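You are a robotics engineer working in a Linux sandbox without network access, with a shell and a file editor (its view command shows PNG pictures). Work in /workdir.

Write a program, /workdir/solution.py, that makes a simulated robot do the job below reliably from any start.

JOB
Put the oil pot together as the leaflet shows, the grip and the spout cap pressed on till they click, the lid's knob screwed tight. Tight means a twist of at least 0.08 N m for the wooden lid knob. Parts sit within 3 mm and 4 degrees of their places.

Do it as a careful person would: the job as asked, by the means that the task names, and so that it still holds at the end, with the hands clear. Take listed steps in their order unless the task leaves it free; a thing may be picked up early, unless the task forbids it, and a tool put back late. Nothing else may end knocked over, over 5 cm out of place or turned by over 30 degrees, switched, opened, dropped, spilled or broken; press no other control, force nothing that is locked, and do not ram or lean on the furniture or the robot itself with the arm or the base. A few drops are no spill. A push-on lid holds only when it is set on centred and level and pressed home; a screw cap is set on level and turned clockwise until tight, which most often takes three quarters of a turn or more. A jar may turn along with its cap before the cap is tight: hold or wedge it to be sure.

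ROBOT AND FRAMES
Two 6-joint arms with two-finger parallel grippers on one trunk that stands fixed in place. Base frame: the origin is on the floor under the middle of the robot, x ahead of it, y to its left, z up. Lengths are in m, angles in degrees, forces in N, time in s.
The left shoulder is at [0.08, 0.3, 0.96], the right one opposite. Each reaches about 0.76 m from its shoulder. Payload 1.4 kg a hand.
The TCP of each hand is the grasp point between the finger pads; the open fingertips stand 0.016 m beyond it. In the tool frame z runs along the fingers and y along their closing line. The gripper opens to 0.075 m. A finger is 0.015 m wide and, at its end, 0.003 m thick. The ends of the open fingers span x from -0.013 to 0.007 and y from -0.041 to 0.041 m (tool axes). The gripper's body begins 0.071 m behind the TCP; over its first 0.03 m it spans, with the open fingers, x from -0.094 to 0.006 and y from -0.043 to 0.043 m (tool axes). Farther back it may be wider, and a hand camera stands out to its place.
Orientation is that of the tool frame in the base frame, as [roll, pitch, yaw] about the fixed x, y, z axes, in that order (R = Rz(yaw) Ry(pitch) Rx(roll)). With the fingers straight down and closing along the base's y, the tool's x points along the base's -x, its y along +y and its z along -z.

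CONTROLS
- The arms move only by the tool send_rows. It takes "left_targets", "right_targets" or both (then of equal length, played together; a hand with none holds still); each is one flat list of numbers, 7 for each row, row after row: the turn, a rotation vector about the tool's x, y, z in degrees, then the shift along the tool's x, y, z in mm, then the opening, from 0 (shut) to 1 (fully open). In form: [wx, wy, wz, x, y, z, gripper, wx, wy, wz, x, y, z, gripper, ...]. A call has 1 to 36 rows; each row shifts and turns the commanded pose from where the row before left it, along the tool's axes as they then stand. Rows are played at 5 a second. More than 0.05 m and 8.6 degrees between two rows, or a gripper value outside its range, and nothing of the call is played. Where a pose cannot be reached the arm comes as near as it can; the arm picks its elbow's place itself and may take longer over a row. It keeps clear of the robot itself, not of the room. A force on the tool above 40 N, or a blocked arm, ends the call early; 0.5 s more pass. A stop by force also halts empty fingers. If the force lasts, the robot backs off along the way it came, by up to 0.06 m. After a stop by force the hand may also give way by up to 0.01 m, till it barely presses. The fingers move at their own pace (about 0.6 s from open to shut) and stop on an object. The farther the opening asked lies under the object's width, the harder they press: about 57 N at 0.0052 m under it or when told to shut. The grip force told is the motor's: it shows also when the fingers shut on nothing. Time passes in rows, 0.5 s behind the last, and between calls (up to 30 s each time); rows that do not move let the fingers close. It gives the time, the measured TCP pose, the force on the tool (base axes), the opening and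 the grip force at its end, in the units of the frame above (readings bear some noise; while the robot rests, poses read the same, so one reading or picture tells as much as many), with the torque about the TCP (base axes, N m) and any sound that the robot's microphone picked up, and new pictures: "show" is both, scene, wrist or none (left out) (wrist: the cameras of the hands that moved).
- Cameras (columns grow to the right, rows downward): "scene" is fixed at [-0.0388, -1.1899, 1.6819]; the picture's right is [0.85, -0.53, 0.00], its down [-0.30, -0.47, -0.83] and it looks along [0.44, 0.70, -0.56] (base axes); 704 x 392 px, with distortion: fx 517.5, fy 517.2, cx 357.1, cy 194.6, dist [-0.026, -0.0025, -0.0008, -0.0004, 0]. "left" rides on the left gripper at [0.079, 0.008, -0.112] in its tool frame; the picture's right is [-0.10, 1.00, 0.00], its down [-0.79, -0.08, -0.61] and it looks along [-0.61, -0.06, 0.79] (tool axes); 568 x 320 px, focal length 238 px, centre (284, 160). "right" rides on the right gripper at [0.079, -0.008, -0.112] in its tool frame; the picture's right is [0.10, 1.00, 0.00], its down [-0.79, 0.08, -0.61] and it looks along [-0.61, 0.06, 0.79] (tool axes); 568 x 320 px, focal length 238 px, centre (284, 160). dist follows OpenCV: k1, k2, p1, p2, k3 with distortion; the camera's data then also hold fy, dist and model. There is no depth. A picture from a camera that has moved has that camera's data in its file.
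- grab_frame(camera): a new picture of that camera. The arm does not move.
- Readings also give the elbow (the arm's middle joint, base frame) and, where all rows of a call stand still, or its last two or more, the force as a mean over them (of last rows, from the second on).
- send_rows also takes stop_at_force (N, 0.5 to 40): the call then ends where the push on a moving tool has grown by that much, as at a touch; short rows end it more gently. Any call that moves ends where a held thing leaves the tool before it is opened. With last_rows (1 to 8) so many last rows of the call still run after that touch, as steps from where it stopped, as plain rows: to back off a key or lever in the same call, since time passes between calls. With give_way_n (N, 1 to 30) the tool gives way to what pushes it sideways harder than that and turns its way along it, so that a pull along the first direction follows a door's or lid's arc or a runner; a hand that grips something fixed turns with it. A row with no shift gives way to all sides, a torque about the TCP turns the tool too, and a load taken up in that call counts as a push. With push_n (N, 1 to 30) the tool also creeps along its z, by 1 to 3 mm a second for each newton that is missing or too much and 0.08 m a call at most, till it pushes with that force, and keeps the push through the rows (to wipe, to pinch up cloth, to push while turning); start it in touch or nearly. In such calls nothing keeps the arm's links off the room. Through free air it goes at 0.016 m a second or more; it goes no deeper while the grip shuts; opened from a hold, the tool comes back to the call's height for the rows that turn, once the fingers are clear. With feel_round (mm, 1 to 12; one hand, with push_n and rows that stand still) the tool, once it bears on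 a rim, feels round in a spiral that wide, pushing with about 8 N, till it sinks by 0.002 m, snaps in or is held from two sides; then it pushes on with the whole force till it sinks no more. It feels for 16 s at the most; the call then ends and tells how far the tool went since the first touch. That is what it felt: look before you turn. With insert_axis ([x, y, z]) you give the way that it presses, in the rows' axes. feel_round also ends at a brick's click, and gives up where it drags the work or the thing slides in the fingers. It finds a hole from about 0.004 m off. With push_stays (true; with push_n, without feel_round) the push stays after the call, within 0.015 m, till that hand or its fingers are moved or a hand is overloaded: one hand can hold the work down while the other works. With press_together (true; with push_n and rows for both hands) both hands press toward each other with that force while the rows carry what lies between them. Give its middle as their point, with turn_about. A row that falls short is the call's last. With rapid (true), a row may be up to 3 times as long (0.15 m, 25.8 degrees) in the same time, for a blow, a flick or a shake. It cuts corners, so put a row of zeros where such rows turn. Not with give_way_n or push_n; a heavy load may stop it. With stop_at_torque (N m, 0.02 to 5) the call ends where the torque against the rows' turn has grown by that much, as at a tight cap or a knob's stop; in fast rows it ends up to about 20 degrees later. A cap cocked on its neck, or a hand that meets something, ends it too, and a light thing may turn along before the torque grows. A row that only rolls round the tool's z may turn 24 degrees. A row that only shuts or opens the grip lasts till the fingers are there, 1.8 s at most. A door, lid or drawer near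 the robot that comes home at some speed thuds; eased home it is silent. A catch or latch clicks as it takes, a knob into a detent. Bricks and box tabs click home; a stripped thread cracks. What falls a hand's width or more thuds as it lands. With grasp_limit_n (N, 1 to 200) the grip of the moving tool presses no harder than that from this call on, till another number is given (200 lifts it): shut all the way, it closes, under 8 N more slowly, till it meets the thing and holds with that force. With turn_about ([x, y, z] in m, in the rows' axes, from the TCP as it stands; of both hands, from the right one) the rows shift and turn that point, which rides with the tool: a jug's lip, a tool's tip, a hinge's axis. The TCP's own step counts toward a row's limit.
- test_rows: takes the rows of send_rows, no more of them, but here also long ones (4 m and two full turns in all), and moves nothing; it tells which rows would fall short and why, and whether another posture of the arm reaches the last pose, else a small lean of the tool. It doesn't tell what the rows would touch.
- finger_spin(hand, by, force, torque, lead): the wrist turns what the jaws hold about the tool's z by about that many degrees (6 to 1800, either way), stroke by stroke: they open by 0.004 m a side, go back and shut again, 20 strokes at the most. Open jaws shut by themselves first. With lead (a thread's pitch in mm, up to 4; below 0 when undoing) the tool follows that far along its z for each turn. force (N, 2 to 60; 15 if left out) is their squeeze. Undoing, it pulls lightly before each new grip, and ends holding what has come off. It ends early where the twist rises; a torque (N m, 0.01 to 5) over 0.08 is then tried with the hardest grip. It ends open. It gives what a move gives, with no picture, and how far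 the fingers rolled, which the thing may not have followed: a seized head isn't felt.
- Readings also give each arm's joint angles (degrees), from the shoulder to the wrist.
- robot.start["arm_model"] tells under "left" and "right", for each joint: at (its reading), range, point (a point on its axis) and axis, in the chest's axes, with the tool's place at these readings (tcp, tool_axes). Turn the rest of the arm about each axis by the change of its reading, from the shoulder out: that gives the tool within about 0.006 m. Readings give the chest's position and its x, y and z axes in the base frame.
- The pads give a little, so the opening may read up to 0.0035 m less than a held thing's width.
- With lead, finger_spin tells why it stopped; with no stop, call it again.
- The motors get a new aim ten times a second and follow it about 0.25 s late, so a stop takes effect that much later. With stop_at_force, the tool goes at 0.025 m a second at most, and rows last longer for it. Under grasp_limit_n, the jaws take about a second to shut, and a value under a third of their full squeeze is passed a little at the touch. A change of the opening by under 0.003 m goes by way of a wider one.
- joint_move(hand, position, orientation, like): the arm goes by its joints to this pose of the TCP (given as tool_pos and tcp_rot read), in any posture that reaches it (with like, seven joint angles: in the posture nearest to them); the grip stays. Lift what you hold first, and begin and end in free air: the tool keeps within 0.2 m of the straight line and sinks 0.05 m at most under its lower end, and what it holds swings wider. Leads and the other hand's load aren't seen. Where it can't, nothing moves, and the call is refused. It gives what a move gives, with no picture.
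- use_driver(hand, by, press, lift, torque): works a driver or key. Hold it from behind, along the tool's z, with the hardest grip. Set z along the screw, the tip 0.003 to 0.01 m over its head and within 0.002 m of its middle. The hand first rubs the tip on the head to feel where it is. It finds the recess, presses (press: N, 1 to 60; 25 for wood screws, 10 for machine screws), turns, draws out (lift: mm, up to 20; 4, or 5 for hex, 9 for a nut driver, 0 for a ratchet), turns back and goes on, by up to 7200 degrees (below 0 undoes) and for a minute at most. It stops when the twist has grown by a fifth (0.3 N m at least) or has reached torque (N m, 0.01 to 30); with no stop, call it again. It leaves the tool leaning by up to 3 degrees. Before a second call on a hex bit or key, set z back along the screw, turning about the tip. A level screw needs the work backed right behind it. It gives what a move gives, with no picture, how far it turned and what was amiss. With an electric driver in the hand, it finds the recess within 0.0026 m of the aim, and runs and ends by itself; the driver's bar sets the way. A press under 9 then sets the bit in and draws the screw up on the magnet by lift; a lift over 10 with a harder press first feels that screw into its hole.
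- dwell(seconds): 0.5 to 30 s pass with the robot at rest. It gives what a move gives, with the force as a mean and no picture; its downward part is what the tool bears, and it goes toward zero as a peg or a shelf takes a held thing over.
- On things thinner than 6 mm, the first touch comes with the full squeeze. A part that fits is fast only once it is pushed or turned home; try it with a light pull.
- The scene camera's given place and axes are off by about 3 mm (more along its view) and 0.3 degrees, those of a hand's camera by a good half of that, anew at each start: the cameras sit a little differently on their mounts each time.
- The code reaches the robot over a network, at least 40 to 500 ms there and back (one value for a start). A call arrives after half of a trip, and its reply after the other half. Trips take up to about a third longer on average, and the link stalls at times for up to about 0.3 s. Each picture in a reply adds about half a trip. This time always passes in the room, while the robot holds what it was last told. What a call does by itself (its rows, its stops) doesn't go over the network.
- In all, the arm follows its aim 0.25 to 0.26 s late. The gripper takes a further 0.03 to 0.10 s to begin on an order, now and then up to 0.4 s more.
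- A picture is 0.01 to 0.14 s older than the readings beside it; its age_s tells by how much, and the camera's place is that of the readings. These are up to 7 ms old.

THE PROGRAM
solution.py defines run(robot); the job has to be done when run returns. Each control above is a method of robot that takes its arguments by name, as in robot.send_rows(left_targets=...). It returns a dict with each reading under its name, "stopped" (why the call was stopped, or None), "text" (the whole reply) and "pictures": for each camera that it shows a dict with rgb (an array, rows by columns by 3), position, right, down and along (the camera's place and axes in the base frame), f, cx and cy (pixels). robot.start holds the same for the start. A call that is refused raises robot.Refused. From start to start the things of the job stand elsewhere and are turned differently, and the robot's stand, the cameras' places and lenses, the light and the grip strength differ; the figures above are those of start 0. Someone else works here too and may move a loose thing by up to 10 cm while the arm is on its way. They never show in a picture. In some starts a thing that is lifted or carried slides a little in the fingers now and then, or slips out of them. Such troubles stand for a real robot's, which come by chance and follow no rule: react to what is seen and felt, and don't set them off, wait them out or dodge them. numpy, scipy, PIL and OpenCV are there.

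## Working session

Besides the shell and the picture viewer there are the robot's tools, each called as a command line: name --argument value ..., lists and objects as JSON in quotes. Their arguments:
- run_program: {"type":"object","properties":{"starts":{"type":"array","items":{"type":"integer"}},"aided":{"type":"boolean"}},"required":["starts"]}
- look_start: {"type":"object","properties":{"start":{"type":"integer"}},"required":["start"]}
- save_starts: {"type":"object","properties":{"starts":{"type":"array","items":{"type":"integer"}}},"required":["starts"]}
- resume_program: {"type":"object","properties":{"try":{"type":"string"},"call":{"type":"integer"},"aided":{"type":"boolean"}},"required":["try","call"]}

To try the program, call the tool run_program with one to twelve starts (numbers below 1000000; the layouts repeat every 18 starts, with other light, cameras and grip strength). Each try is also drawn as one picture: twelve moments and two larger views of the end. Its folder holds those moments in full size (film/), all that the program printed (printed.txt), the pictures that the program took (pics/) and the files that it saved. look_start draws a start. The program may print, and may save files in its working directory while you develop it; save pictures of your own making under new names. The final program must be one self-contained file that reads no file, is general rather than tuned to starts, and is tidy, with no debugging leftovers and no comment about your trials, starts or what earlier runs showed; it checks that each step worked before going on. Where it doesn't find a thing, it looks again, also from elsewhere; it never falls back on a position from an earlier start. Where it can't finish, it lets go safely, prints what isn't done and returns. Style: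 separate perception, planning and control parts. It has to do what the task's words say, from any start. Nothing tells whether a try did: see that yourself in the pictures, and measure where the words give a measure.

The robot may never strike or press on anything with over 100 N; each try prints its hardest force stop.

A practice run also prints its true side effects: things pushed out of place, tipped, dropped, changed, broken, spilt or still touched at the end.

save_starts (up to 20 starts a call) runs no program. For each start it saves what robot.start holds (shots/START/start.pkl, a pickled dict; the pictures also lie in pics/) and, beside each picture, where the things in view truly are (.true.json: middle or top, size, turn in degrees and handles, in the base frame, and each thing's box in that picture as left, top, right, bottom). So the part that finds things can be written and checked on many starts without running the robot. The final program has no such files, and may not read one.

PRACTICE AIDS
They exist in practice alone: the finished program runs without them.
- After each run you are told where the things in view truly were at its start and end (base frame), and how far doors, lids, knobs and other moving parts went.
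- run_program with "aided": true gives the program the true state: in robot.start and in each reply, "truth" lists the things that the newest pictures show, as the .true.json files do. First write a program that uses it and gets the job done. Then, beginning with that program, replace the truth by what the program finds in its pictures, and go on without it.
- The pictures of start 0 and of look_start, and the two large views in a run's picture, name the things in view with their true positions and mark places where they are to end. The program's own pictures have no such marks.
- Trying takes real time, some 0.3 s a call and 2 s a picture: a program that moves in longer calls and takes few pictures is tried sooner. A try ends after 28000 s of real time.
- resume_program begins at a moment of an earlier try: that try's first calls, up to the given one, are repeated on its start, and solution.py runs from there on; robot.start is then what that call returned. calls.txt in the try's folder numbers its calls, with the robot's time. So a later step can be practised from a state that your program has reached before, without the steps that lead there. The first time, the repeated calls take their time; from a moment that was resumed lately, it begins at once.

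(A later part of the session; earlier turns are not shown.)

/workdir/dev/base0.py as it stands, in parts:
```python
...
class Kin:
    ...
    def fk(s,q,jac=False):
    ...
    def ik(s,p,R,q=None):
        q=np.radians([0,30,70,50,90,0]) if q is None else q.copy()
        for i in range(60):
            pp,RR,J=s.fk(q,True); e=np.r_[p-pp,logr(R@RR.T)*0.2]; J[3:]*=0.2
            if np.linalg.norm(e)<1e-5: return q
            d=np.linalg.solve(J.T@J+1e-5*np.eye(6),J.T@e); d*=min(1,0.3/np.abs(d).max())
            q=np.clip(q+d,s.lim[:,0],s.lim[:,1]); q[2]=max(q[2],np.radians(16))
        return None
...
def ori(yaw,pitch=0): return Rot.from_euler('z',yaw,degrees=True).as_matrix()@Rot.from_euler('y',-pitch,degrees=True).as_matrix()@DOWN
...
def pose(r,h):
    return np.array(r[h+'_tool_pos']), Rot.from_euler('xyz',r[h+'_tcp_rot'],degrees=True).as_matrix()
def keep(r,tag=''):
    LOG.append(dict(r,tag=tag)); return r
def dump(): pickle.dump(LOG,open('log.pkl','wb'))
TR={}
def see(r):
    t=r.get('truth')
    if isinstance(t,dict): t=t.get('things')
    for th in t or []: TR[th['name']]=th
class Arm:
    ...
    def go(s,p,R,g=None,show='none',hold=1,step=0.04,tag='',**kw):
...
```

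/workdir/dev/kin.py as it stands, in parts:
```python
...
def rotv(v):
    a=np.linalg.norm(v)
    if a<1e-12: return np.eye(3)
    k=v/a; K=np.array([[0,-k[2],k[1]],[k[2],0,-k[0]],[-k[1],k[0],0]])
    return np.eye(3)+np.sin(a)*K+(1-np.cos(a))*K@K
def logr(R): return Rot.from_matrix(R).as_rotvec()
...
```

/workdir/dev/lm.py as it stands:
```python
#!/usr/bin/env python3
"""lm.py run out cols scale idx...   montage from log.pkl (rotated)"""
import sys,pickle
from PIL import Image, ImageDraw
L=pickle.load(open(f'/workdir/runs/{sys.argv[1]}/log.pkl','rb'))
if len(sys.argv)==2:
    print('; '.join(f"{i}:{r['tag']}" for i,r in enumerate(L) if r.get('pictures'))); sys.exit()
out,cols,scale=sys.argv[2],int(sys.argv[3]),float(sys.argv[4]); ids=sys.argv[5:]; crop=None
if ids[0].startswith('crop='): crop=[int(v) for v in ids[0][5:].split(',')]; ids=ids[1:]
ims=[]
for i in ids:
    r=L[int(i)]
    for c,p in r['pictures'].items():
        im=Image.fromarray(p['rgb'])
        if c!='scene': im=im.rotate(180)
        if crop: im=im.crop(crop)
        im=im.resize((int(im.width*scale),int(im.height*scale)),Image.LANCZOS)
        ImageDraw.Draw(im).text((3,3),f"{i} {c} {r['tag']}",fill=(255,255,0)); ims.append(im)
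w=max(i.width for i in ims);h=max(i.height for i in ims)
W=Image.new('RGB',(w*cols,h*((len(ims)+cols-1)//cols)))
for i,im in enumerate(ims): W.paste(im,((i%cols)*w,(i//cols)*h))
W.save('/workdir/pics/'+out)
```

```bash
cd /workdir && python3 dev/ba0.py 004_start2 | head -2; cat > dev/fit0.py <<'EOF'
import sys; sys.path.insert(0,'/workdir/dev')
from kin import *
from scipy.optimize import least_squares
np.set_printoptions(suppress=True,linewidth=200,precision=2)
V=pickle.load(open(f'/workdir/runs/{sys.argv[1]}/ba.pkl','rb'))[0]
V=[v for v in V if v['n']>=35]
c0=np.array([0.4,0,0.9])
def res(x,mode):
    o=[]
    for v in V:
        a=x[7:].reshape(2,-1)[int(v['h']=='right')]
        dp=v['tR']@a[:3]/1000; w=v['tR']@np.radians(a[3:6])
        if mode>0:
            dq=np.radians(np.r_[a[6:11],0]); 
            if mode>1: dq[1:4]+=-np.radians(a[11:14])*v['J'][2,1:4]/0.4
            t=v['J']@dq; dp=dp+t[:3]; w=w+t[3:]
        G=rotv(np.radians(x[3:6])); c=v['tp']+dp+rotv(w)@(v['c']-v['tp'])
        cm=c0+(1+x[6]/100)*G@(v['c']+v['D'][:3]-c0)+x[:3]/1000; Rm=G@rotv(v['D'][3:]); er=logr(Rm@rotv(w).T)
        o.append(np.r_[v['tR'].T@(cm-c+np.cross(er,v['tp']-v['c']))*1000,np.degrees(v['tR'].T@er)])
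    return np.array(o)
for mode in (0,1,2):
    s=least_squares(lambda x:np.r_[(res(x,mode)/([.7]*3+[.15]*3)).ravel(),x[7:]/np.tile([5]*6+[1]*8,2)],np.zeros(7+28),loss='soft_l1')
    r=res(s.x,mode); print(mode,s.x[:7]);print(s.x[7:].reshape(2,-1)); print('rms',r.std(0),'med',np.median(abs(r),0))
    if mode==2:
        for v,e in zip(V,r): print(v['i'],v['h'][0],np.degrees(v['q']).round(),e)
EOF
python3 dev/fit0.py 004_start5; python3 dev/fit0.py 004_start2 | head -12
```

```text
41 456 2181
median 0.19967819509024257 0.9170105456212746
0 [-4.86  0.4   2.71  0.12  0.86  0.19 -0.62]
[[ 9.41 -1.89  0.57  1.52  3.04 -2.03  0.   -0.   -0.    0.    0.    0.    0.   -0.  ]
 [ 1.24 -0.17 -2.28  1.55 -0.14 -0.75  0.    0.    0.    0.    0.    0.    0.    0.  ]]
rms [1.17 3.47 1.74 0.45 0.41 0.35] med [0.59 1.74 1.21 0.22 0.29 0.16]
1 [-4.84  5.53 -5.82  0.38  1.24  0.87 -0.09]
[[ 2.8  -1.43 -1.   -0.08  0.22 -1.15 -1.57  1.23  0.23  1.81 -1.76  0.    0.    0.  ]
 [ 0.34 -4.61  1.81  1.23 -0.56  0.03  1.41  1.07 -0.22 -0.16  0.21  0.    0.    0.  ]]
rms [0.59 0.93 0.7  0.13 0.27 0.19] med [0.29 0.59 0.59 0.05 0.19 0.16]
2 [-4.69  5.67 -4.74  0.48  1.19  0.84 -0.07]
[[ 1.53 -1.59 -0.11 -0.    0.25 -1.1  -1.55  0.44 -0.32  2.   -1.62  0.39  0.93  0.32]
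 [ 0.24 -3.57  2.93  0.84 -0.3   0.07  1.39  0.31  0.31 -0.14  0.52  0.44 -0.71  1.54]]
rms [0.62 0.71 0.68 0.14 0.18 0.19] med [0.32 0.45 0.55 0.05 0.11 0.15]
2 l [-22.  -3. 102.  75.  90.  -2.] [-1.07  0.35 -0.64  0.03  0.08  0.14]
4 r [-22.  -2. 102.  76.  90.  -2.] [-0.43  1.08  0.01  0.02  0.02  0.04]
6 r [-20.  19.  79.  78.  90.  -0.] [ 0.72 -1.1   0.92 -0.09 -0.27  0.37]
8 r [40. 19. 80. 77. 90. -0.] [ 1.02  0.03  0.19  0.05 -0.18 -0.35]
9 r [-13.  21.  86.  61.  90.  -0.] [-0.03 -0.26  1.11 -0.02 -0.21  0.11]
11 r [-13.  16. 122.  13.  90.  -0.] [ 0.14 -0.05  0.47 -0.02 -0.35  0.14]
13 r [ 12.  -3. 113.  57.  90.  -0.] [ 0.3  -0.19 -0.23 -0.02  0.05  0.14]
21 r [32. 41. 54. 72. 90.  0.] [-0.49  1.15  0.29 -0.01  0.08 -0.27]
22 r [32. 55. 38. 84. 90.  0.] [-0.35  0.02  0.24  0.   -0.03 -0.44]
23 r [32. 25. 91. 34. 90.  0.] [-0.63  0.11 -0.9  -0.14  0.28 -0.08]
27 r [ 36.   8. 102.  57.  90.  -1.] [ 1.11 -0.75 -0.43  0.03  0.09 -0.16]
29 r [ 37.  -3. 132.  21.  90.   0.] [-0.32 -0.18 -0.98  0.07  0.2   0.  ]
31 r [-22.  -2. 102.  75.  90.  -2.] [-0.2   0.42 -0.63  0.08  0.07  0.17]
35 l [ -2.   4. 106.  57.  90.   0.] [ 0.11 -0.29  0.39 -0.02 -0.11 -0.05]
37 l [ -2.  -2. 140.  13.  90.  -0.] [ 0.34 -0.45  0.92  0.04 -0.08 -0.15]
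39 l [21. 31. 70. 65. 90.  0.] [ 1.79 -1.32  1.07 -0.34 -0.44 -0.2 ]
41 l [ 22.  19. 105.  27.  90.   0.] [-0.53 -0.61 -0.2  -0.2   0.12  0.01]
43 l [43. 48. 44. 63. 90.  0.] [ 0.16  0.49 -0.55  0.19  0.21 -0.22]
44 l [43. 55. 38. 66. 90.  0.] [ 0.04  0.63 -0.13  0.22  0.25 -0.16]
45 l [43. 41. 65. 44. 90.  0.] [ 0.15  0.66  0.26  0.05 -0.15  0.1 ]
46 l [ 39.  40.  65.  46.  72. -28.] [ 0.05 -1.36  0.89 -0.35 -0.04  0.16]
47 l [ 46.  39.  66.  45. 108.  28.] [-0.17  1.26 -0.57  0.14 -0.02  0.11]
53 l [-22.  -2. 102.  75.  90.  -2.] [-0.29  0.04 -1.27 -0.05  0.05  0.18]
0 [-7.65 -6.45 11.29 -0.39  1.05  0.71 -2.3 ]
[[ -3.17 -11.71 -13.01   0.25  -2.84  -1.26   0.    -0.     0.    -0.    -0.    -0.    -0.    -0.  ]
 [  6.47  -0.46  -6.06  -0.79   3.75   2.08   0.     0.     0.     0.     0.     0.     0.     0.  ]]
rms [6.35 5.18 4.32 0.67 1.14 0.4 ] med [0.94 5.12 1.46 0.15 0.26 0.11]
1 [ -2.65 -16.96  -6.68  -0.72   1.26  -1.02  -0.94]
[[-0.6  -2.66 -4.06  0.32 -0.36 -1.87  2.26  0.8   0.82 -4.03 -0.21  0.    0.    0.  ]
 [-0.51  1.84 -0.8  -0.46 -0.37  1.12 -2.67  1.47  0.38  2.46 -0.21  0.    0.    0.  ]]
rms [6.76 0.76 4.15 0.16 1.09 0.18] med [0.38 0.58 0.35 0.08 0.14 0.15]
2 [ -2.51 -16.7   -8.21  -0.74   1.22  -1.08  -0.9 ]
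[[ 0.22 -2.65 -0.53  0.37 -0.19 -1.77  2.2   0.99 -0.87 -3.92 -0.2  -0.39  2.18  0.44]
 [-0.22  1.79  0.46 -0.31 -0.17  1.14 -2.7   0.9   0.69  2.15 -0.34  0.37  0.06 -0.11]]
rms [6.56 0.79 3.8  0.15 0.99 0.18] med [0.51 0.52 0.56 0.07 0.13 0.17]
```

```bash
cd /workdir && cat > dev/e2.py <<'EOF'
def run(robot):
    see(robot.start); keep(robot.start,'start')
    A={h:Arm(robot,h) for h in ('left','right')}
    for a in A.values():
        a.go([0.30,a.p[1],0.98],ori(0,5)); a.go([0.28,a.base[1]*1.3,1.0],ori(np.sign(a.base[1])*20,5),show='wrist',tag='park')
    a=A['right']
    def err(r): 
        p,R=pose(r,a.h); return ((p-a.p)*1000).round(1),np.degrees(logr(R@a.R.T)).round(1),r[a.h+'_force']
    a.go([0.33,-0.18,0.96],ori(25,0),show='wrist',tag='handle')
    c=np.array(TR['oil pot']['centre']); y=np.radians(TR['oil pot']['yaw']); u=np.array([np.cos(y),np.sin(y),0])
    peg=c+u*0.09; sp=c-u*0.09
    for z,yaw,t in ((0.91,25,0),(0.90,25,25),(0.905,70,25),(0.90,70,50),(0.91,25,20),(0.905,-20,35),(0.93,25,20)):
        a.go(np.r_[peg[:2],z],ori(yaw,t),show='wrist',tag='handle')
    for z,yaw,t in ((0.93,20,22),(0.915,60,35),(0.915,70,50),(0.93,20,25)):
        a.go(np.r_[sp[:2],z],ori(yaw,t),show='wrist',tag='spout')
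    p0=np.array([0.5,-0.1,0.96]); R=ori(25,30)
    print('arrive',*err(a.go(p0,R)))
    for d in ([1,0,0],[0,1,0],[0,0,1]):
        for k in (1,2,3,4,6,8,7,6,5,4,2,0):
            print(d,k,*err(a.go(p0+np.array(d)*k/1000,R,hold=0)))
    a.go([0.42,-0.36,0.95],ori(0,10)); a.go([0.41,-0.36,0.83],ori(0,0))
    for g in (1,0.7,0.35,0): a.go(a.p,a.R,g=g,hold=4,show='wrist',tag=f'g{g}')
    a.go([0.38,-0.36,0.95],ori(0,5)); a.go([0.25,-0.5,0.98],ori(-45,5))
    for g in (0,0.35,0.7,1): a.go(a.p,a.R,g=g,hold=4,show='wrist',tag=f'g{g}')
    a=A['left']
    for g in (0,0.35,0.7,1): a.go(a.p,a.R,g=g,hold=4,show='wrist',tag=f'g{g}')
    a.go([0.40,0.30,0.95],ori(0,20),show='wrist',tag='lid');a.go([0.42,0.30,0.86],ori(0,50),show='wrist',tag='lid'); a.go([0.43,0.24,0.835],ori(-10,58),show='wrist',tag='lid')
    a.go([0.47,0.17,0.84],ori(-40,55),show='wrist',tag='cup');a.go([0.47,0.17,0.95],ori(-40,45),show='wrist',tag='cup')
    a.go([0.36,0.03,0.99],ori(-80,45),show='wrist',tag='other')
    A['right'].go([0.34,-0.3,0.98],ori(0,5));A['right'].go([0.37,-0.12,0.95],ori(5,10))
    a.go(a.p,a.R,show='both',tag='other')
    a.go([0.33,0.12,1.04],ori(-80,48),show='both',tag='other')
    dump()
EOF
cat dev/base0.py dev/e2.py > solution.py
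```

```text
(no output)
```

run_program --starts '[4]' --aided true

```text
start 4: the program ran to its end; ended at 102 s after 79 calls; force stops 0; side effects: none; picture: runs/005_start4/film.png
truly, at the start (base frame, m): oil pot middle [0.462, -0.133, 0.838], turned 178.0 degrees; filter cup middle [0.504, 0.034, 0.827], turned -70.0 degrees; charcoal cartridge middle [0.505, -0.393, 0.809], turned -114.0 degrees; mesh strainer middle [0.497, -0.269, 0.8], turned -90.0 degrees; oil pot lid middle [0.453, 0.342, 0.805], turned -108.0 degrees; wooden lid knob middle [0.47, -0.458, 0.801], turned 145.0 degrees; wooden grip middle [0.368, 0.081, 0.821], turned 137.0 degrees; spout cap middle [0.396, 0.009, 0.797], turned -163.0 degrees; green prep board middle [0.47, -0.064, 0.784], turned -90.0 degrees; white bowl with a dark rim middle [0.68, 0.2, 0.81], turned -90.0 degrees
truly, at the end (base frame, m): oil pot middle [0.462, -0.133, 0.838], turned 178.0 degrees; filter cup middle [0.504, 0.034, 0.827], turned -70.0 degrees; charcoal cartridge middle [0.505, -0.393, 0.809], turned -114.0 degrees; mesh strainer middle [0.497, -0.269, 0.8], turned -90.0 degrees; oil pot lid middle [0.453, 0.342, 0.805], turned -108.0 degrees; wooden lid knob middle [0.47, -0.458, 0.801], turned 145.0 degrees; wooden grip middle [0.368, 0.081, 0.821], turned 137.0 degrees; spout cap middle [0.396, 0.009, 0.797], turned -163.0 degrees; green prep board middle [0.47, -0.064, 0.784], turned -90.0 degrees; oil pot leaflet middle [0.715, -0.055, 0.9], turned -90.0 degrees; chilli middle [0.645, -0.35, 0.813], turned -96.0 degrees; top drawer middle [0.571, 0.131, 0.672], slid to 0.0 (shut 0.0, open 0.475); chilli middle [0.685, -0.35, 0.812], turned -82.0 degrees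; white bowl with a dark rim middle [0.68, 0.2, 0.81], turned -90.0 degrees; garlic bulb middle [0.75, -0.3, 0.828], turned -90.0 degrees
truly, parts that move: right knob of the stove turns from 0 (shut) to 160 (open) degrees: 0 at the start, 0 to 0 on the way, 0 at the end; top drawer slides from 0 (shut) to 475 (open) mm: 0 at the start, 0 to 0 on the way, 0 at the end; dry goods cupboard door turns from 0 (shut) to 108 (open) degrees: 0 at the start, 0 to 0 on the way, 0 at the end; second drawer slides from 0 (shut) to 475 (open) mm: 0 at the start, 0 to 0 on the way, 0 at the end
arrive [ -4.8  -2.  -12.7] [-0.6  1.6  0.3] [-2.9, -1.5, -4.0]
[1, 0, 0] 1 [-0.5  0.2 -4.1] [-0.1  0.5  0.2] [-7.5, -3.0, -4.2]
[1, 0, 0] 2 [-0.9  0.6 -2.4] [-0.   0.3  0.2] [-3.0, -0.8, -1.3]
[1, 0, 0] 3 [-1.1  0.4 -1.1] [0.  0.1 0.1] [-2.1, 0.4, -0.3]
[1, 0, 0] 4 [-0.9  0.9  0.7] [ 0.1 -0.1  0.2] [-2.6, -1.3, -1.3]
[1, 0, 0] 6 [-0.7  1.6  2. ] [ 0.2 -0.1  0.2] [-3.0, -1.5, -2.4]
[1, 0, 0] 8 [-0.5  2.   1.4] [ 0.2 -0.1  0.2] [-3.2, -1.2, -2.0]
[1, 0, 0] 7 [0.5 1.6 1.5] [ 0.2 -0.1  0.1] [1.0, 1.4, 1.0]
[1, 0, 0] 6 [1.  1.7 1.1] [ 0.2 -0.1  0.1] [3.4, 2.6, 1.3]
[1, 0, 0] 5 [ 1.   1.6 -0.3] [0.1 0.  0.1] [1.8, 1.0, 0.4]
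[1, 0, 0] 4 [ 0.7  2.5 -1. ] [-0.   0.2  0.2] [6.6, 2.4, 4.0]
[1, 0, 0] 2 [-0.1  0.  -3.5] [-0.2  0.6  0.1] [-5.7, -3.0, -3.2]
[1, 0, 0] 0 [ 0.5  0.3 -2.2] [-0.1  0.4  0.2] [3.3, 1.3, 0.4]
[0, 1, 0] 1 [ 0.3 -1.  -3.2] [-0.1  0.5  0.2] [-8.0, -3.1, -3.2]
[0, 1, 0] 2 [ 0.2 -1.3 -3.1] [-0.1  0.5  0.2] [0.3, 0.2, 0.0]
[0, 1, 0] 3 [-0.2 -1.1 -3. ] [-0.1  0.5  0.3] [-0.2, -0.8, -1.1]
[0, 1, 0] 4 [ 0.  -0.7 -1.8] [0.  0.3 0.3] [-4.0, -2.0, -1.6]
[0, 1, 0] 6 [-0.7 -0.7 -1.2] [0.1 0.3 0.3] [-3.4, -2.7, -1.7]
[0, 1, 0] 8 [ 0.1 -0.2  1. ] [ 0.2 -0.   0.3] [-4.2, -2.1, -1.3]
[0, 1, 0] 7 [0.1 0.4 1.2] [ 0.2 -0.1  0.3] [0.1, -0.6, 0.6]
[0, 1, 0] 6 [0.4 0.8 0.8] [ 0.2 -0.   0.2] [0.2, -0.6, -0.2]
[0, 1, 0] 5 [0.2 0.9 0. ] [0.2 0.1 0.2] [-4.6, -1.7, -1.6]
[0, 1, 0] 4 [-0.1  1.3 -0.6] [0.1 0.2 0.1] [1.8, 0.8, 0.5]
[0, 1, 0] 2 [-0.6  1.3 -1.7] [ 0.   0.3 -0. ] [3.1, 1.8, 1.2]
[0, 1, 0] 0 [-0.1  1.3 -2.2] [-0.1  0.4 -0.1] [2.3, 1.5, 1.0]
[0, 0, 1] 1 [-0.3  1.2 -3.4] [-0.1  0.4 -0.1] [2.3, 1.3, 0.7]
[0, 0, 1] 2 [-0.3  1.1 -4.3] [-0.1  0.4 -0.1] [0.8, 1.0, -0.4]
[0, 0, 1] 3 [-0.6  0.9 -5.4] [-0.1  0.5 -0.1] [-0.3, -0.8, -1.1]
[0, 0, 1] 4 [-1.   0.7 -5.5] [-0.1  0.5 -0.1] [0.3, 0.5, -0.6]
[0, 0, 1] 6 [-0.5  0.4 -4.5] [-0.1  0.4 -0.1] [-5.6, -1.2, -3.3]
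[0, 0, 1] 8 [-0.3  0.6 -4.6] [-0.1  0.5 -0.1] [2.6, 1.1, -0.8]
[0, 0, 1] 7 [-0.3  0.6 -3.6] [-0.1  0.4 -0.1] [5.4, 2.8, 2.1]
[0, 0, 1] 6 [-0.6  0.5 -2.8] [-0.1  0.5 -0.1] [2.3, 1.6, 1.7]
[0, 0, 1] 5 [-0.6  0.3 -2.3] [-0.1  0.4 -0.1] [4.1, 3.0, 1.4]
[0, 0, 1] 4 [-0.9  0.4 -2.3] [-0.1  0.4 -0.1] [2.6, 1.5, 1.0]
[0, 0, 1] 2 [-0.7  0.7 -2. ] [-0.1  0.4 -0.1] [1.8, 1.5, 1.4]
[0, 0, 1] 0 [-0.3  0.7 -0.8] [-0.   0.3 -0.1] [2.1, 1.6, 1.2]
```

```bash
cd /workdir && dev/lm.py 005_start4; dev/lm.py 005_start4 a.png 3 2.4 crop=174,130,394,320 5 6 7 8 9 11 13 14 15
```

```text
0:start; 2:park; 4:park; 5:handle; 6:handle; 7:handle; 8:handle; 9:handle; 10:handle; 11:handle; 12:handle; 13:spout; 14:spout; 15:spout; 16:spout; 56:g1; 57:g0.7; 58:g0.35; 59:g0; 62:g0; 63:g0.35; 64:g0.7; 65:g1; 66:g0; 67:g0.35; 68:g0.7; 69:g1; 70:lid; 71:lid; 72:lid; 73:cup; 74:cup; 75:other; 78:other; 79:other
```

View /workdir/pics/a.png

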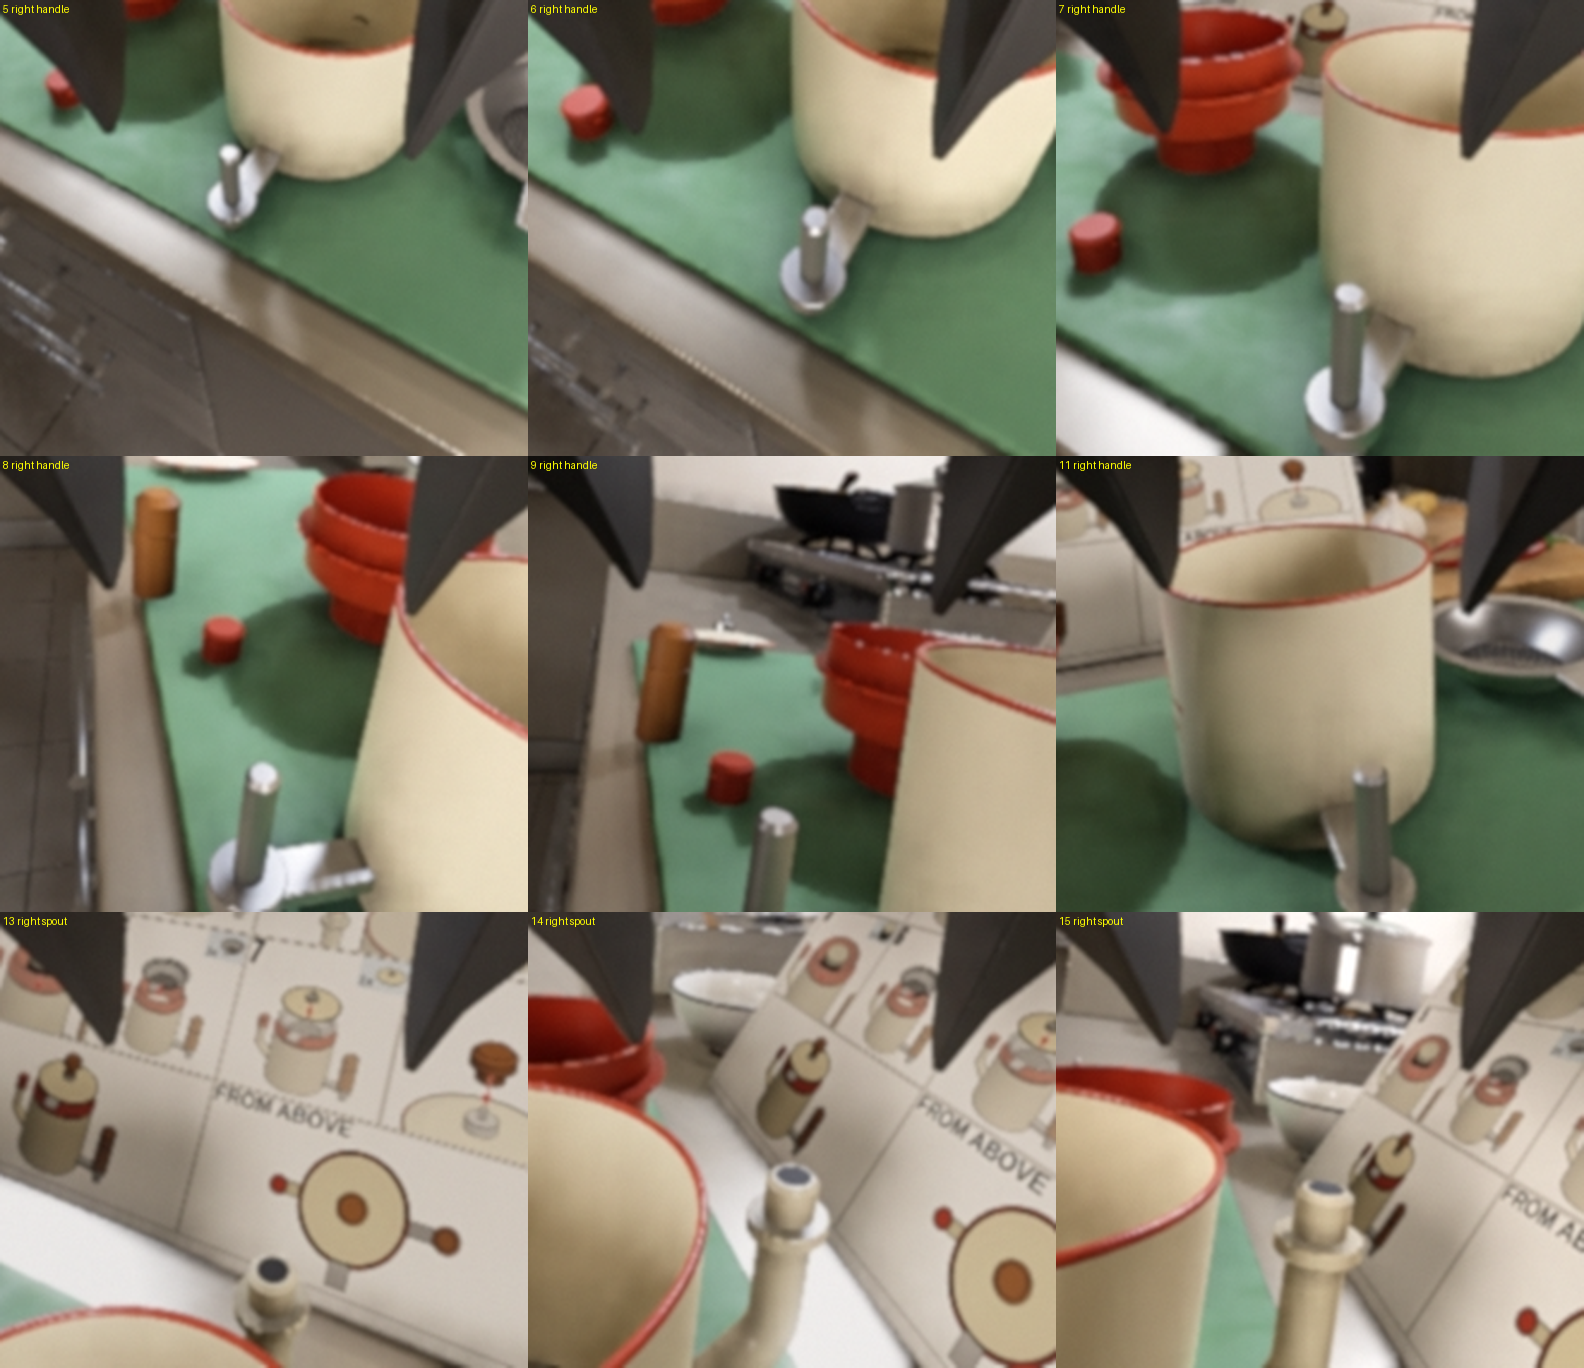

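```bash
cd /workdir && dev/lm.py 005_start4 a.png 2 1.3 56 59 69 66 72 73; dev/lm.py 005_start4 b.png 2 1.0 78 79
```

```text
(no output)
```

View /workdir/pics/a.png

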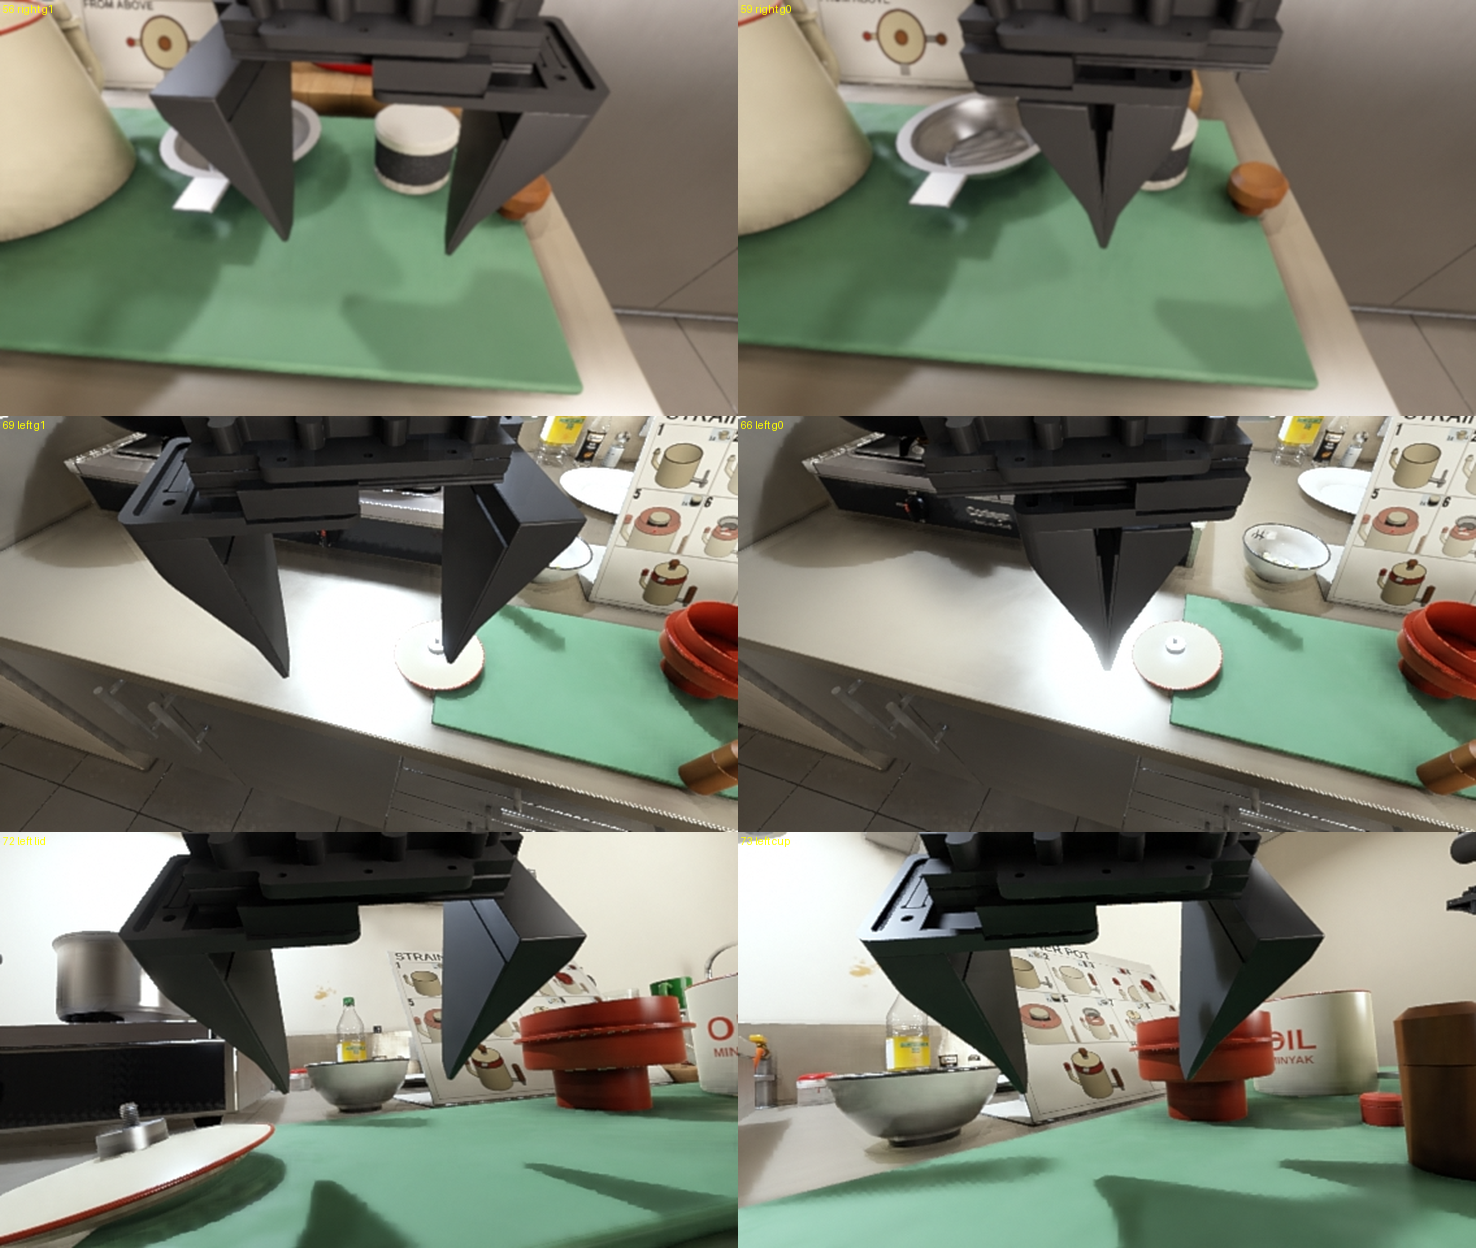

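View /workdir/pics/b.png

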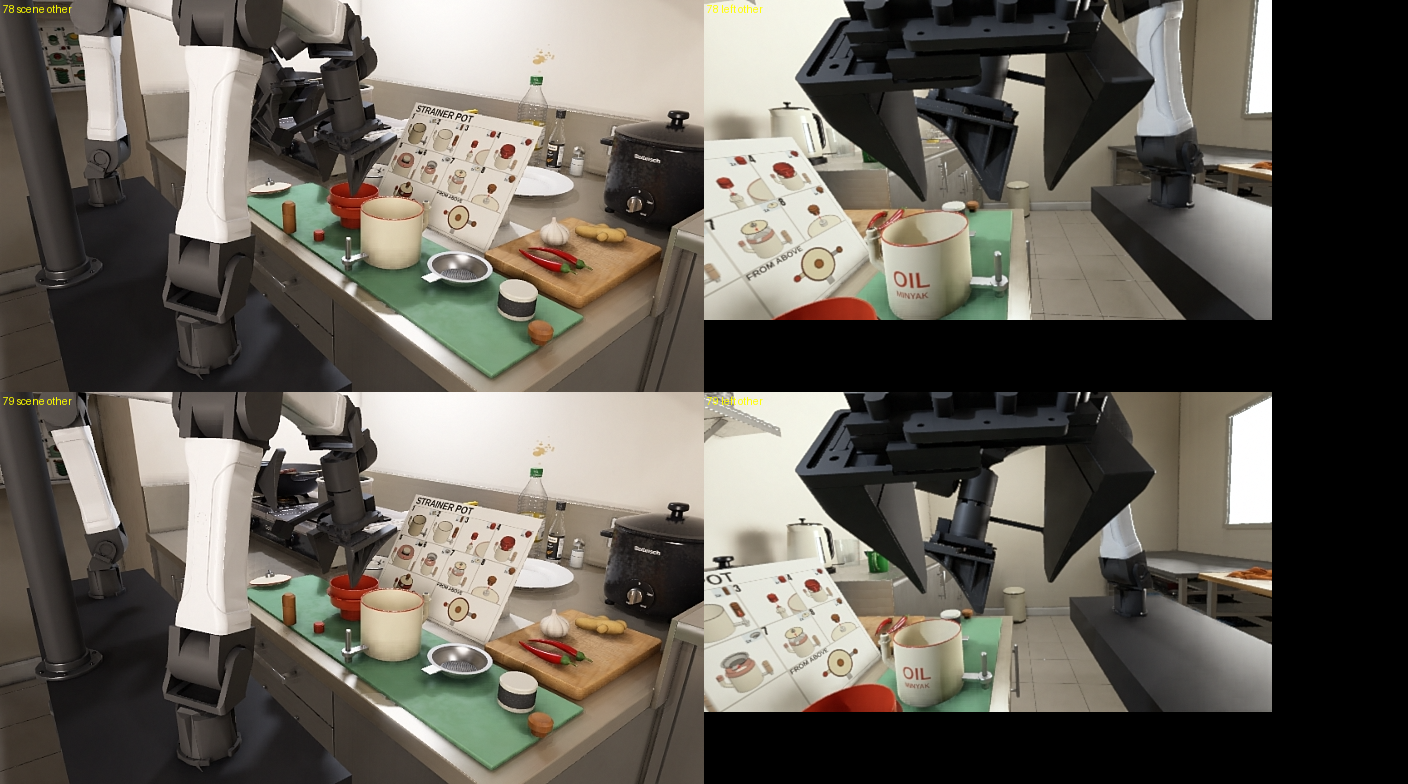

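```bash
cd /workdir && cat > dev/e3.py <<'EOF'
np.set_printoptions(suppress=True,linewidth=200,precision=2)
def run(robot):
    a=Arm(robot,'right')
    a.go([0.30,a.p[1],0.98],ori(0,5))
    def err(t,r): 
        p,R=pose(r,a.h); q=a.k.ik(p,R); qc=a.k.ik(a.p,a.R)
        print(t,r['time_s'],((p-a.p)*1000).round(1),'e',np.degrees(q-qc).round(2),'q',np.degrees(q-q0).round(2))
    p0=np.array([0.5,-0.2,0.96]); R=ori(15,30); q0=a.k.ik(p0,R)
    err('arrive',a.go(p0,R,hold=0))
    for i in range(3): err('dwell',robot.dwell(seconds=0.5))
    err('dwell',robot.dwell(seconds=3));err('dwell',robot.dwell(seconds=3))
    for i in range(4): err('zero',a.go(p0,R,hold=0))
    err('zero10',a.go(p0,R,hold=10))
    for j in range(5):
        for d in (0.15,0.3,0.45,0.6,0.45,0.3,0.15,0):
            q=q0.copy(); q[j]+=np.radians(d)*(1,1,1,2,2)[j]
            err(f'j{j} {d}',a.go(*a.k.fk(q),hold=0))
        err('dwell',robot.dwell(seconds=2))
    for d in ([0,0,-.02],[0,0,0],[0,0.02,0],[0,0,0],[-.02,0,0],[0,0,0]):
        err(str(d),a.go(p0+d,R,hold=0,step=0.004)); err('dwell',robot.dwell(seconds=2))
EOF
cat dev/base0.py dev/e3.py > solution.py
```

```text
(no output)
```

run_program --starts '[4]' --aided true

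```text
start 4: the program ran to its end; ended at 89 s after 69 calls; force stops 0; side effects: none; picture: runs/006_start4/film.png
truly, at the start (base frame, m): oil pot middle [0.462, -0.133, 0.838], turned 178.0 degrees; filter cup middle [0.504, 0.034, 0.827], turned -70.0 degrees; charcoal cartridge middle [0.505, -0.393, 0.809], turned -114.0 degrees; mesh strainer middle [0.497, -0.269, 0.8], turned -90.0 degrees; oil pot lid middle [0.453, 0.342, 0.805], turned -108.0 degrees; wooden lid knob middle [0.47, -0.458, 0.801], turned 145.0 degrees; wooden grip middle [0.368, 0.081, 0.821], turned 137.0 degrees; spout cap middle [0.396, 0.009, 0.797], turned -163.0 degrees; green prep board middle [0.47, -0.064, 0.784], turned -90.0 degrees; white bowl with a dark rim middle [0.68, 0.2, 0.81], turned -90.0 degrees
truly, at the end (base frame, m): oil pot middle [0.462, -0.133, 0.838], turned 178.0 degrees; filter cup middle [0.504, 0.034, 0.827], turned -70.0 degrees; charcoal cartridge middle [0.505, -0.393, 0.809], turned -114.0 degrees; mesh strainer middle [0.497, -0.269, 0.8], turned -90.0 degrees; oil pot lid middle [0.453, 0.342, 0.805], turned -108.0 degrees; wooden lid knob middle [0.47, -0.458, 0.801], turned 145.0 degrees; wooden grip middle [0.368, 0.081, 0.821], turned 137.0 degrees; spout cap middle [0.396, 0.009, 0.797], turned -163.0 degrees; green prep board middle [0.47, -0.064, 0.784], turned -90.0 degrees; chilli middle [0.645, -0.35, 0.813], turned -96.0 degrees; oil pot leaflet middle [0.715, -0.055, 0.9], turned -90.0 degrees; chilli middle [0.685, -0.35, 0.812], turned -82.0 degrees; garlic bulb middle [0.75, -0.3, 0.828], turned -90.0 degrees; wooden board middle [0.75, -0.345, 0.791], turned 0.0 degrees; ginger root middle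 [0.84, -0.345, 0.816], turned -70.0 degrees; white bowl with a dark rim middle [0.68, 0.2, 0.81], turned -90.0 degrees
truly, parts that move: top drawer slides from 0 (shut) to 475 (open) mm: 0 at the start, 0 to 0 on the way, 0 at the end
 [-0.07  0.03  0.28 -0.1  -0.13 -0.07] q [-0.07  0.03  0.28 -0.1  -0.13 -0.07]
dwell 54.8 [-0.8 -0.3 -1.9] e [-0.01  0.1   0.19  0.01  0.01 -0.02] q [-0.01  0.1   0.19  0.    0.01 -0.02]
j4 0.15 55.5 [-1.   1.4 -2. ] e [ 0.16  0.14  0.16 -0.01 -0.16 -0.13] q [ 0.16  0.14  0.16 -0.01  0.14 -0.13]
j4 0.3 56.3 [-0.5  0.2 -1.8] e [-0.03  0.09  0.22 -0.13 -0.16  0.06] q [-0.03  0.09  0.22 -0.13  0.44  0.06]
j4 0.45 57.1 [-0.6  0.5 -1.9] e [-0.1   0.09  0.24 -0.15 -0.49 -0.  ] q [-0.1   0.09  0.24 -0.15  0.41 -0.  ]
j4 0.6 57.9 [-0.5  0.8 -1.1] e [ 0.03  0.01  0.22 -0.16 -0.23 -0.06] q [ 0.03  0.01  0.22 -0.16  0.97 -0.06]
j4 0.45 58.7 [-0.3 -0.3 -1.4] e [-0.03  0.1   0.13 -0.06 -0.06 -0.12] q [-0.03  0.1   0.13 -0.06  0.84 -0.12]
j4 0.3 59.5 [-0.2 -0.  -1.4] e [ 0.11  0.13  0.08 -0.04  0.26 -0.08] q [ 0.11  0.13  0.08 -0.05  0.86 -0.08]
j4 0.15 60.2 [ 0.  -0.7 -1.4] e [-0.09  0.16  0.03 -0.   -0.04 -0.08] q [-0.09  0.16  0.04 -0.    0.26 -0.08]
j4 0 61.0 [-0.1 -1.  -1.2] e [ 0.02  0.11  0.06  0.02  0.37 -0.07] q [ 0.02  0.11  0.06  0.02  0.37 -0.07]
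dwell 63.6 [-0.1 -1.  -1.2] e [ 0.02  0.11  0.06  0.02  0.37 -0.07] q [ 0.02  0.11  0.06  0.02  0.37 -0.07]
[0, 0, -0.02] 65.2 [-0.3 -1.4  2.2] e [-0.13 -0.12 -0.37  0.58  0.09 -0.03] q [-0.13  0.33  3.57 -3.81  0.09 -0.03]
dwell 67.8 [-0.5 -1.2  2.3] e [-0.07 -0.16 -0.34  0.59  0.17 -0.06] q [-0.07  0.29  3.61 -3.8   0.17 -0.06]
[0, 0, 0] 69.5 [-0.6 -1.1 -3.9] e [-0.08  0.4   0.13  0.06  0.08 -0.08] q [-0.08  0.4   0.13  0.06  0.08 -0.08]
dwell 72.1 [-0.3 -0.7 -3.4] e [-0.04  0.39  0.07  0.04  0.1  -0.04] q [-0.04  0.39  0.07  0.04  0.1  -0.04]
[0, 0.02, 0] 73.7 [-0.6 -1.2  0. ] e [-0.22 -0.21  0.29 -0.08 -0.31 -0.19] q [ 2.5   0.89 -1.24  0.33  1.05  2.17]
dwell 76.3 [-0.6 -1.2  0.1] e [-0.26 -0.21  0.27 -0.06 -0.43 -0.23] q [ 2.46  0.89 -1.26  0.35  0.93  2.13]
[0, 0, 0] 77.9 [ 1.4  0.5 -2.2] e [ 0.11  0.72 -0.63  0.3   0.31  0.34] q [ 0.11  0.72 -0.63  0.3   0.31  0.34]
dwell 80.4 [ 1.4  0.5 -2.2] e [ 0.11  0.72 -0.63  0.3   0.31  0.34] q [ 0.11  0.72 -0.63  0.3   0.31  0.34]
[-0.02, 0, 0] 82.2 [ 0.4 -0.1 -1.9] e [-0.02  0.64 -0.6   0.56  0.01 -0.03] q [ 0.62 -3.74  5.31 -0.98  0.33  0.53]
dwell 84.8 [ 0.3 -0.1 -2. ] e [-0.02  0.62 -0.55  0.53  0.01 -0.02] q [ 0.63 -3.76  5.36 -1.01  0.33  0.53]
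[0, 0, 0] 86.6 [-0.7  1.6  0. ] e [ 0.28  0.01 -0.04  0.13  0.29  0.5 ] q [ 0.28  0.01 -0.04  0.13  0.29  0.5 ]
dwell 89.2 [-0.6  1.5  0.2] e [ 0.26 -0.07  0.05  0.01  0.28  0.48] q [ 0.26 -0.07  0.05  0.01  0.28  0.48]
```

```bash
cd /workdir; head -32 runs/006_start4/printed.txt
```

```text
arrive 2.9 [-4.1  0.9 -0.2] e [ 0.27 -0.42  0.46  0.45  0.2   0.31] q [ 0.27 -0.42  0.46  0.45  0.2   0.31]
dwell 4.0 [-3.7  0.   0.3] e [ 0.19 -0.38  0.3   0.57  0.31  0.33] q [ 0.19 -0.38  0.3   0.57  0.31  0.33]
dwell 5.1 [-3.7  0.   0.3] e [ 0.19 -0.38  0.3   0.57  0.31  0.33] q [ 0.19 -0.38  0.3   0.57  0.31  0.33]
dwell 6.2 [-3.7  0.   0.4] e [ 0.19 -0.39  0.28  0.59  0.31  0.33] q [ 0.19 -0.39  0.28  0.59  0.31  0.33]
dwell 9.7 [-3.5  0.   0.5] e [ 0.18 -0.43  0.36  0.47  0.3   0.32] q [ 0.18 -0.43  0.36  0.47  0.3   0.32]
dwell 13.3 [-3.4  0.   0.5] e [ 0.17 -0.41  0.33  0.47  0.3   0.32] q [ 0.17 -0.41  0.33  0.47  0.3   0.32]
zero 14.1 [-3.4  0.   0.6] e [ 0.17 -0.41  0.31  0.5   0.3   0.32] q [ 0.17 -0.41  0.31  0.5   0.3   0.32]
zero 14.8 [-3.4  0.   0.6] e [ 0.17 -0.41  0.31  0.5   0.3   0.32] q [ 0.17 -0.41  0.31  0.5   0.3   0.32]
zero 15.6 [-3.3  0.   0.6] e [ 0.17 -0.39  0.28  0.5   0.3   0.31] q [ 0.17 -0.39  0.28  0.5   0.3   0.31]
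zero 16.4 [-3.3  0.   0.6] e [ 0.17 -0.39  0.28  0.5   0.3   0.31] q [ 0.17 -0.39  0.28  0.5   0.3   0.31]
zero10 19.2 [-3.2  0.   0.6] e [ 0.17 -0.37  0.24  0.51  0.3   0.31] q [ 0.17 -0.37  0.24  0.51  0.3   0.31]
j0 0.15 19.9 [-2.9 -0.8  0.8] e [ 0.07 -0.44  0.33  0.4   0.32  0.36] q [ 0.22 -0.44  0.33  0.4   0.32  0.36]
j0 0.3 20.7 [-2.8 -1.   0.7] e [ 0.04 -0.41  0.32  0.39  0.33  0.38] q [ 0.34 -0.41  0.32  0.38  0.33  0.38]
j0 0.45 21.5 [-1.4 -1.1  1.3] e [-0.07 -0.3   0.08  0.31  0.09  0.15] q [ 0.38 -0.3   0.08  0.31  0.09  0.15]
j0 0.6 22.3 [-0.6 -2.   1.1] e [-0.25 -0.26  0.11  0.15 -0.03  0.13] q [ 0.35 -0.26  0.11  0.15 -0.03  0.13]
j0 0.45 23.0 [-0.9 -1.1  1.2] e [-0.13 -0.27  0.1   0.17 -0.04  0.1 ] q [ 0.32 -0.27  0.1   0.17 -0.04  0.1 ]
j0 0.3 23.9 [-0.7 -1.3  0.7] e [-0.18 -0.13 -0.01  0.25 -0.08  0.02] q [ 0.12 -0.13 -0.01  0.24 -0.08  0.02]
j0 0.15 24.7 [-0.9  0.1  0.8] e [ 0.06 -0.21  0.11  0.1   0.05  0.09] q [ 0.21 -0.21  0.11  0.1   0.05  0.09]
j0 0 25.5 [-0.9  0.7  0.7] e [ 0.11 -0.08 -0.08  0.26  0.01  0.01] q [ 0.11 -0.08 -0.07  0.26  0.01  0.01]
dwell 28.1 [-0.9  0.7  0.7] e [ 0.11 -0.08 -0.08  0.26  0.01  0.01] q [ 0.11 -0.08 -0.07  0.26  0.01  0.01]
j1 0.15 28.8 [-0.4  1.3  1.7] e [ 0.18 -0.18 -0.09  0.12  0.04  0.07] q [ 0.18 -0.03 -0.09  0.12  0.04  0.07]
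j1 0.3 29.6 [-0.5  0.   1.7] e [ 0.   -0.49  0.43 -0.34 -0.05 -0.08] q [ 0.   -0.19  0.43 -0.34 -0.05 -0.08]
j1 0.45 30.4 [-1.3  0.1  0.6] e [ 0.05 -0.24  0.19  0.1  -0.01 -0.05] q [ 0.05  0.21  0.19  0.1  -0.01 -0.05]
j1 0.6 31.1 [-1.2 -0.1  1.7] e [ 0.02 -0.38  0.17  0.11 -0.02 -0.08] q [ 0.02  0.22  0.17  0.11 -0.02 -0.08]
j1 0.45 31.9 [-1.1 -0.2  0.7] e [ 0.   -0.22  0.13  0.14 -0.03 -0.09] q [ 0.    0.23  0.13  0.14 -0.03 -0.09]
j1 0.3 32.7 [-1.1 -0.2 -0.1] e [ 0.   -0.07  0.07  0.21 -0.03 -0.09] q [ 0.    0.23  0.07  0.21 -0.03 -0.09]
j1 0.15 33.6 [-0.1  1.3 -0.8] e [ 0.17  0.19 -0.14  0.1  -0.01 -0.04] q [ 0.17  0.34 -0.14  0.1  -0.01 -0.04]
j1 0 34.4 [-0.3  0.4 -1.9] e [ 0.02  0.34 -0.18  0.24 -0.12 -0.08] q [ 0.02  0.34 -0.18  0.24 -0.12 -0.08]
dwell 37.0 [-0.3  0.4 -1.9] e [ 0.02  0.34 -0.18  0.24 -0.12 -0.08] q [ 0.02  0.34 -0.18  0.24 -0.12 -0.08]
j2 0.15 37.8 [ 0.2  0.1 -1.3] e [-0.02  0.31 -0.2   0.15 -0.1  -0.03] q [-0.02  0.3  -0.05  0.15 -0.1  -0.03]
j2 0.3 38.5 [ 0.2  0.1 -1.9] e [-0.02  0.34 -0.15  0.11 -0.09 -0.03] q [-0.02  0.34  0.15  0.11 -0.09 -0.03]
j2 0.45 39.3 [ 0.4  0.5 -1.2] e [ 0.03  0.36 -0.31  0.2  -0.06  0.01] q [ 0.03  0.36  0.14  0.2  -0.06  0.01]
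```

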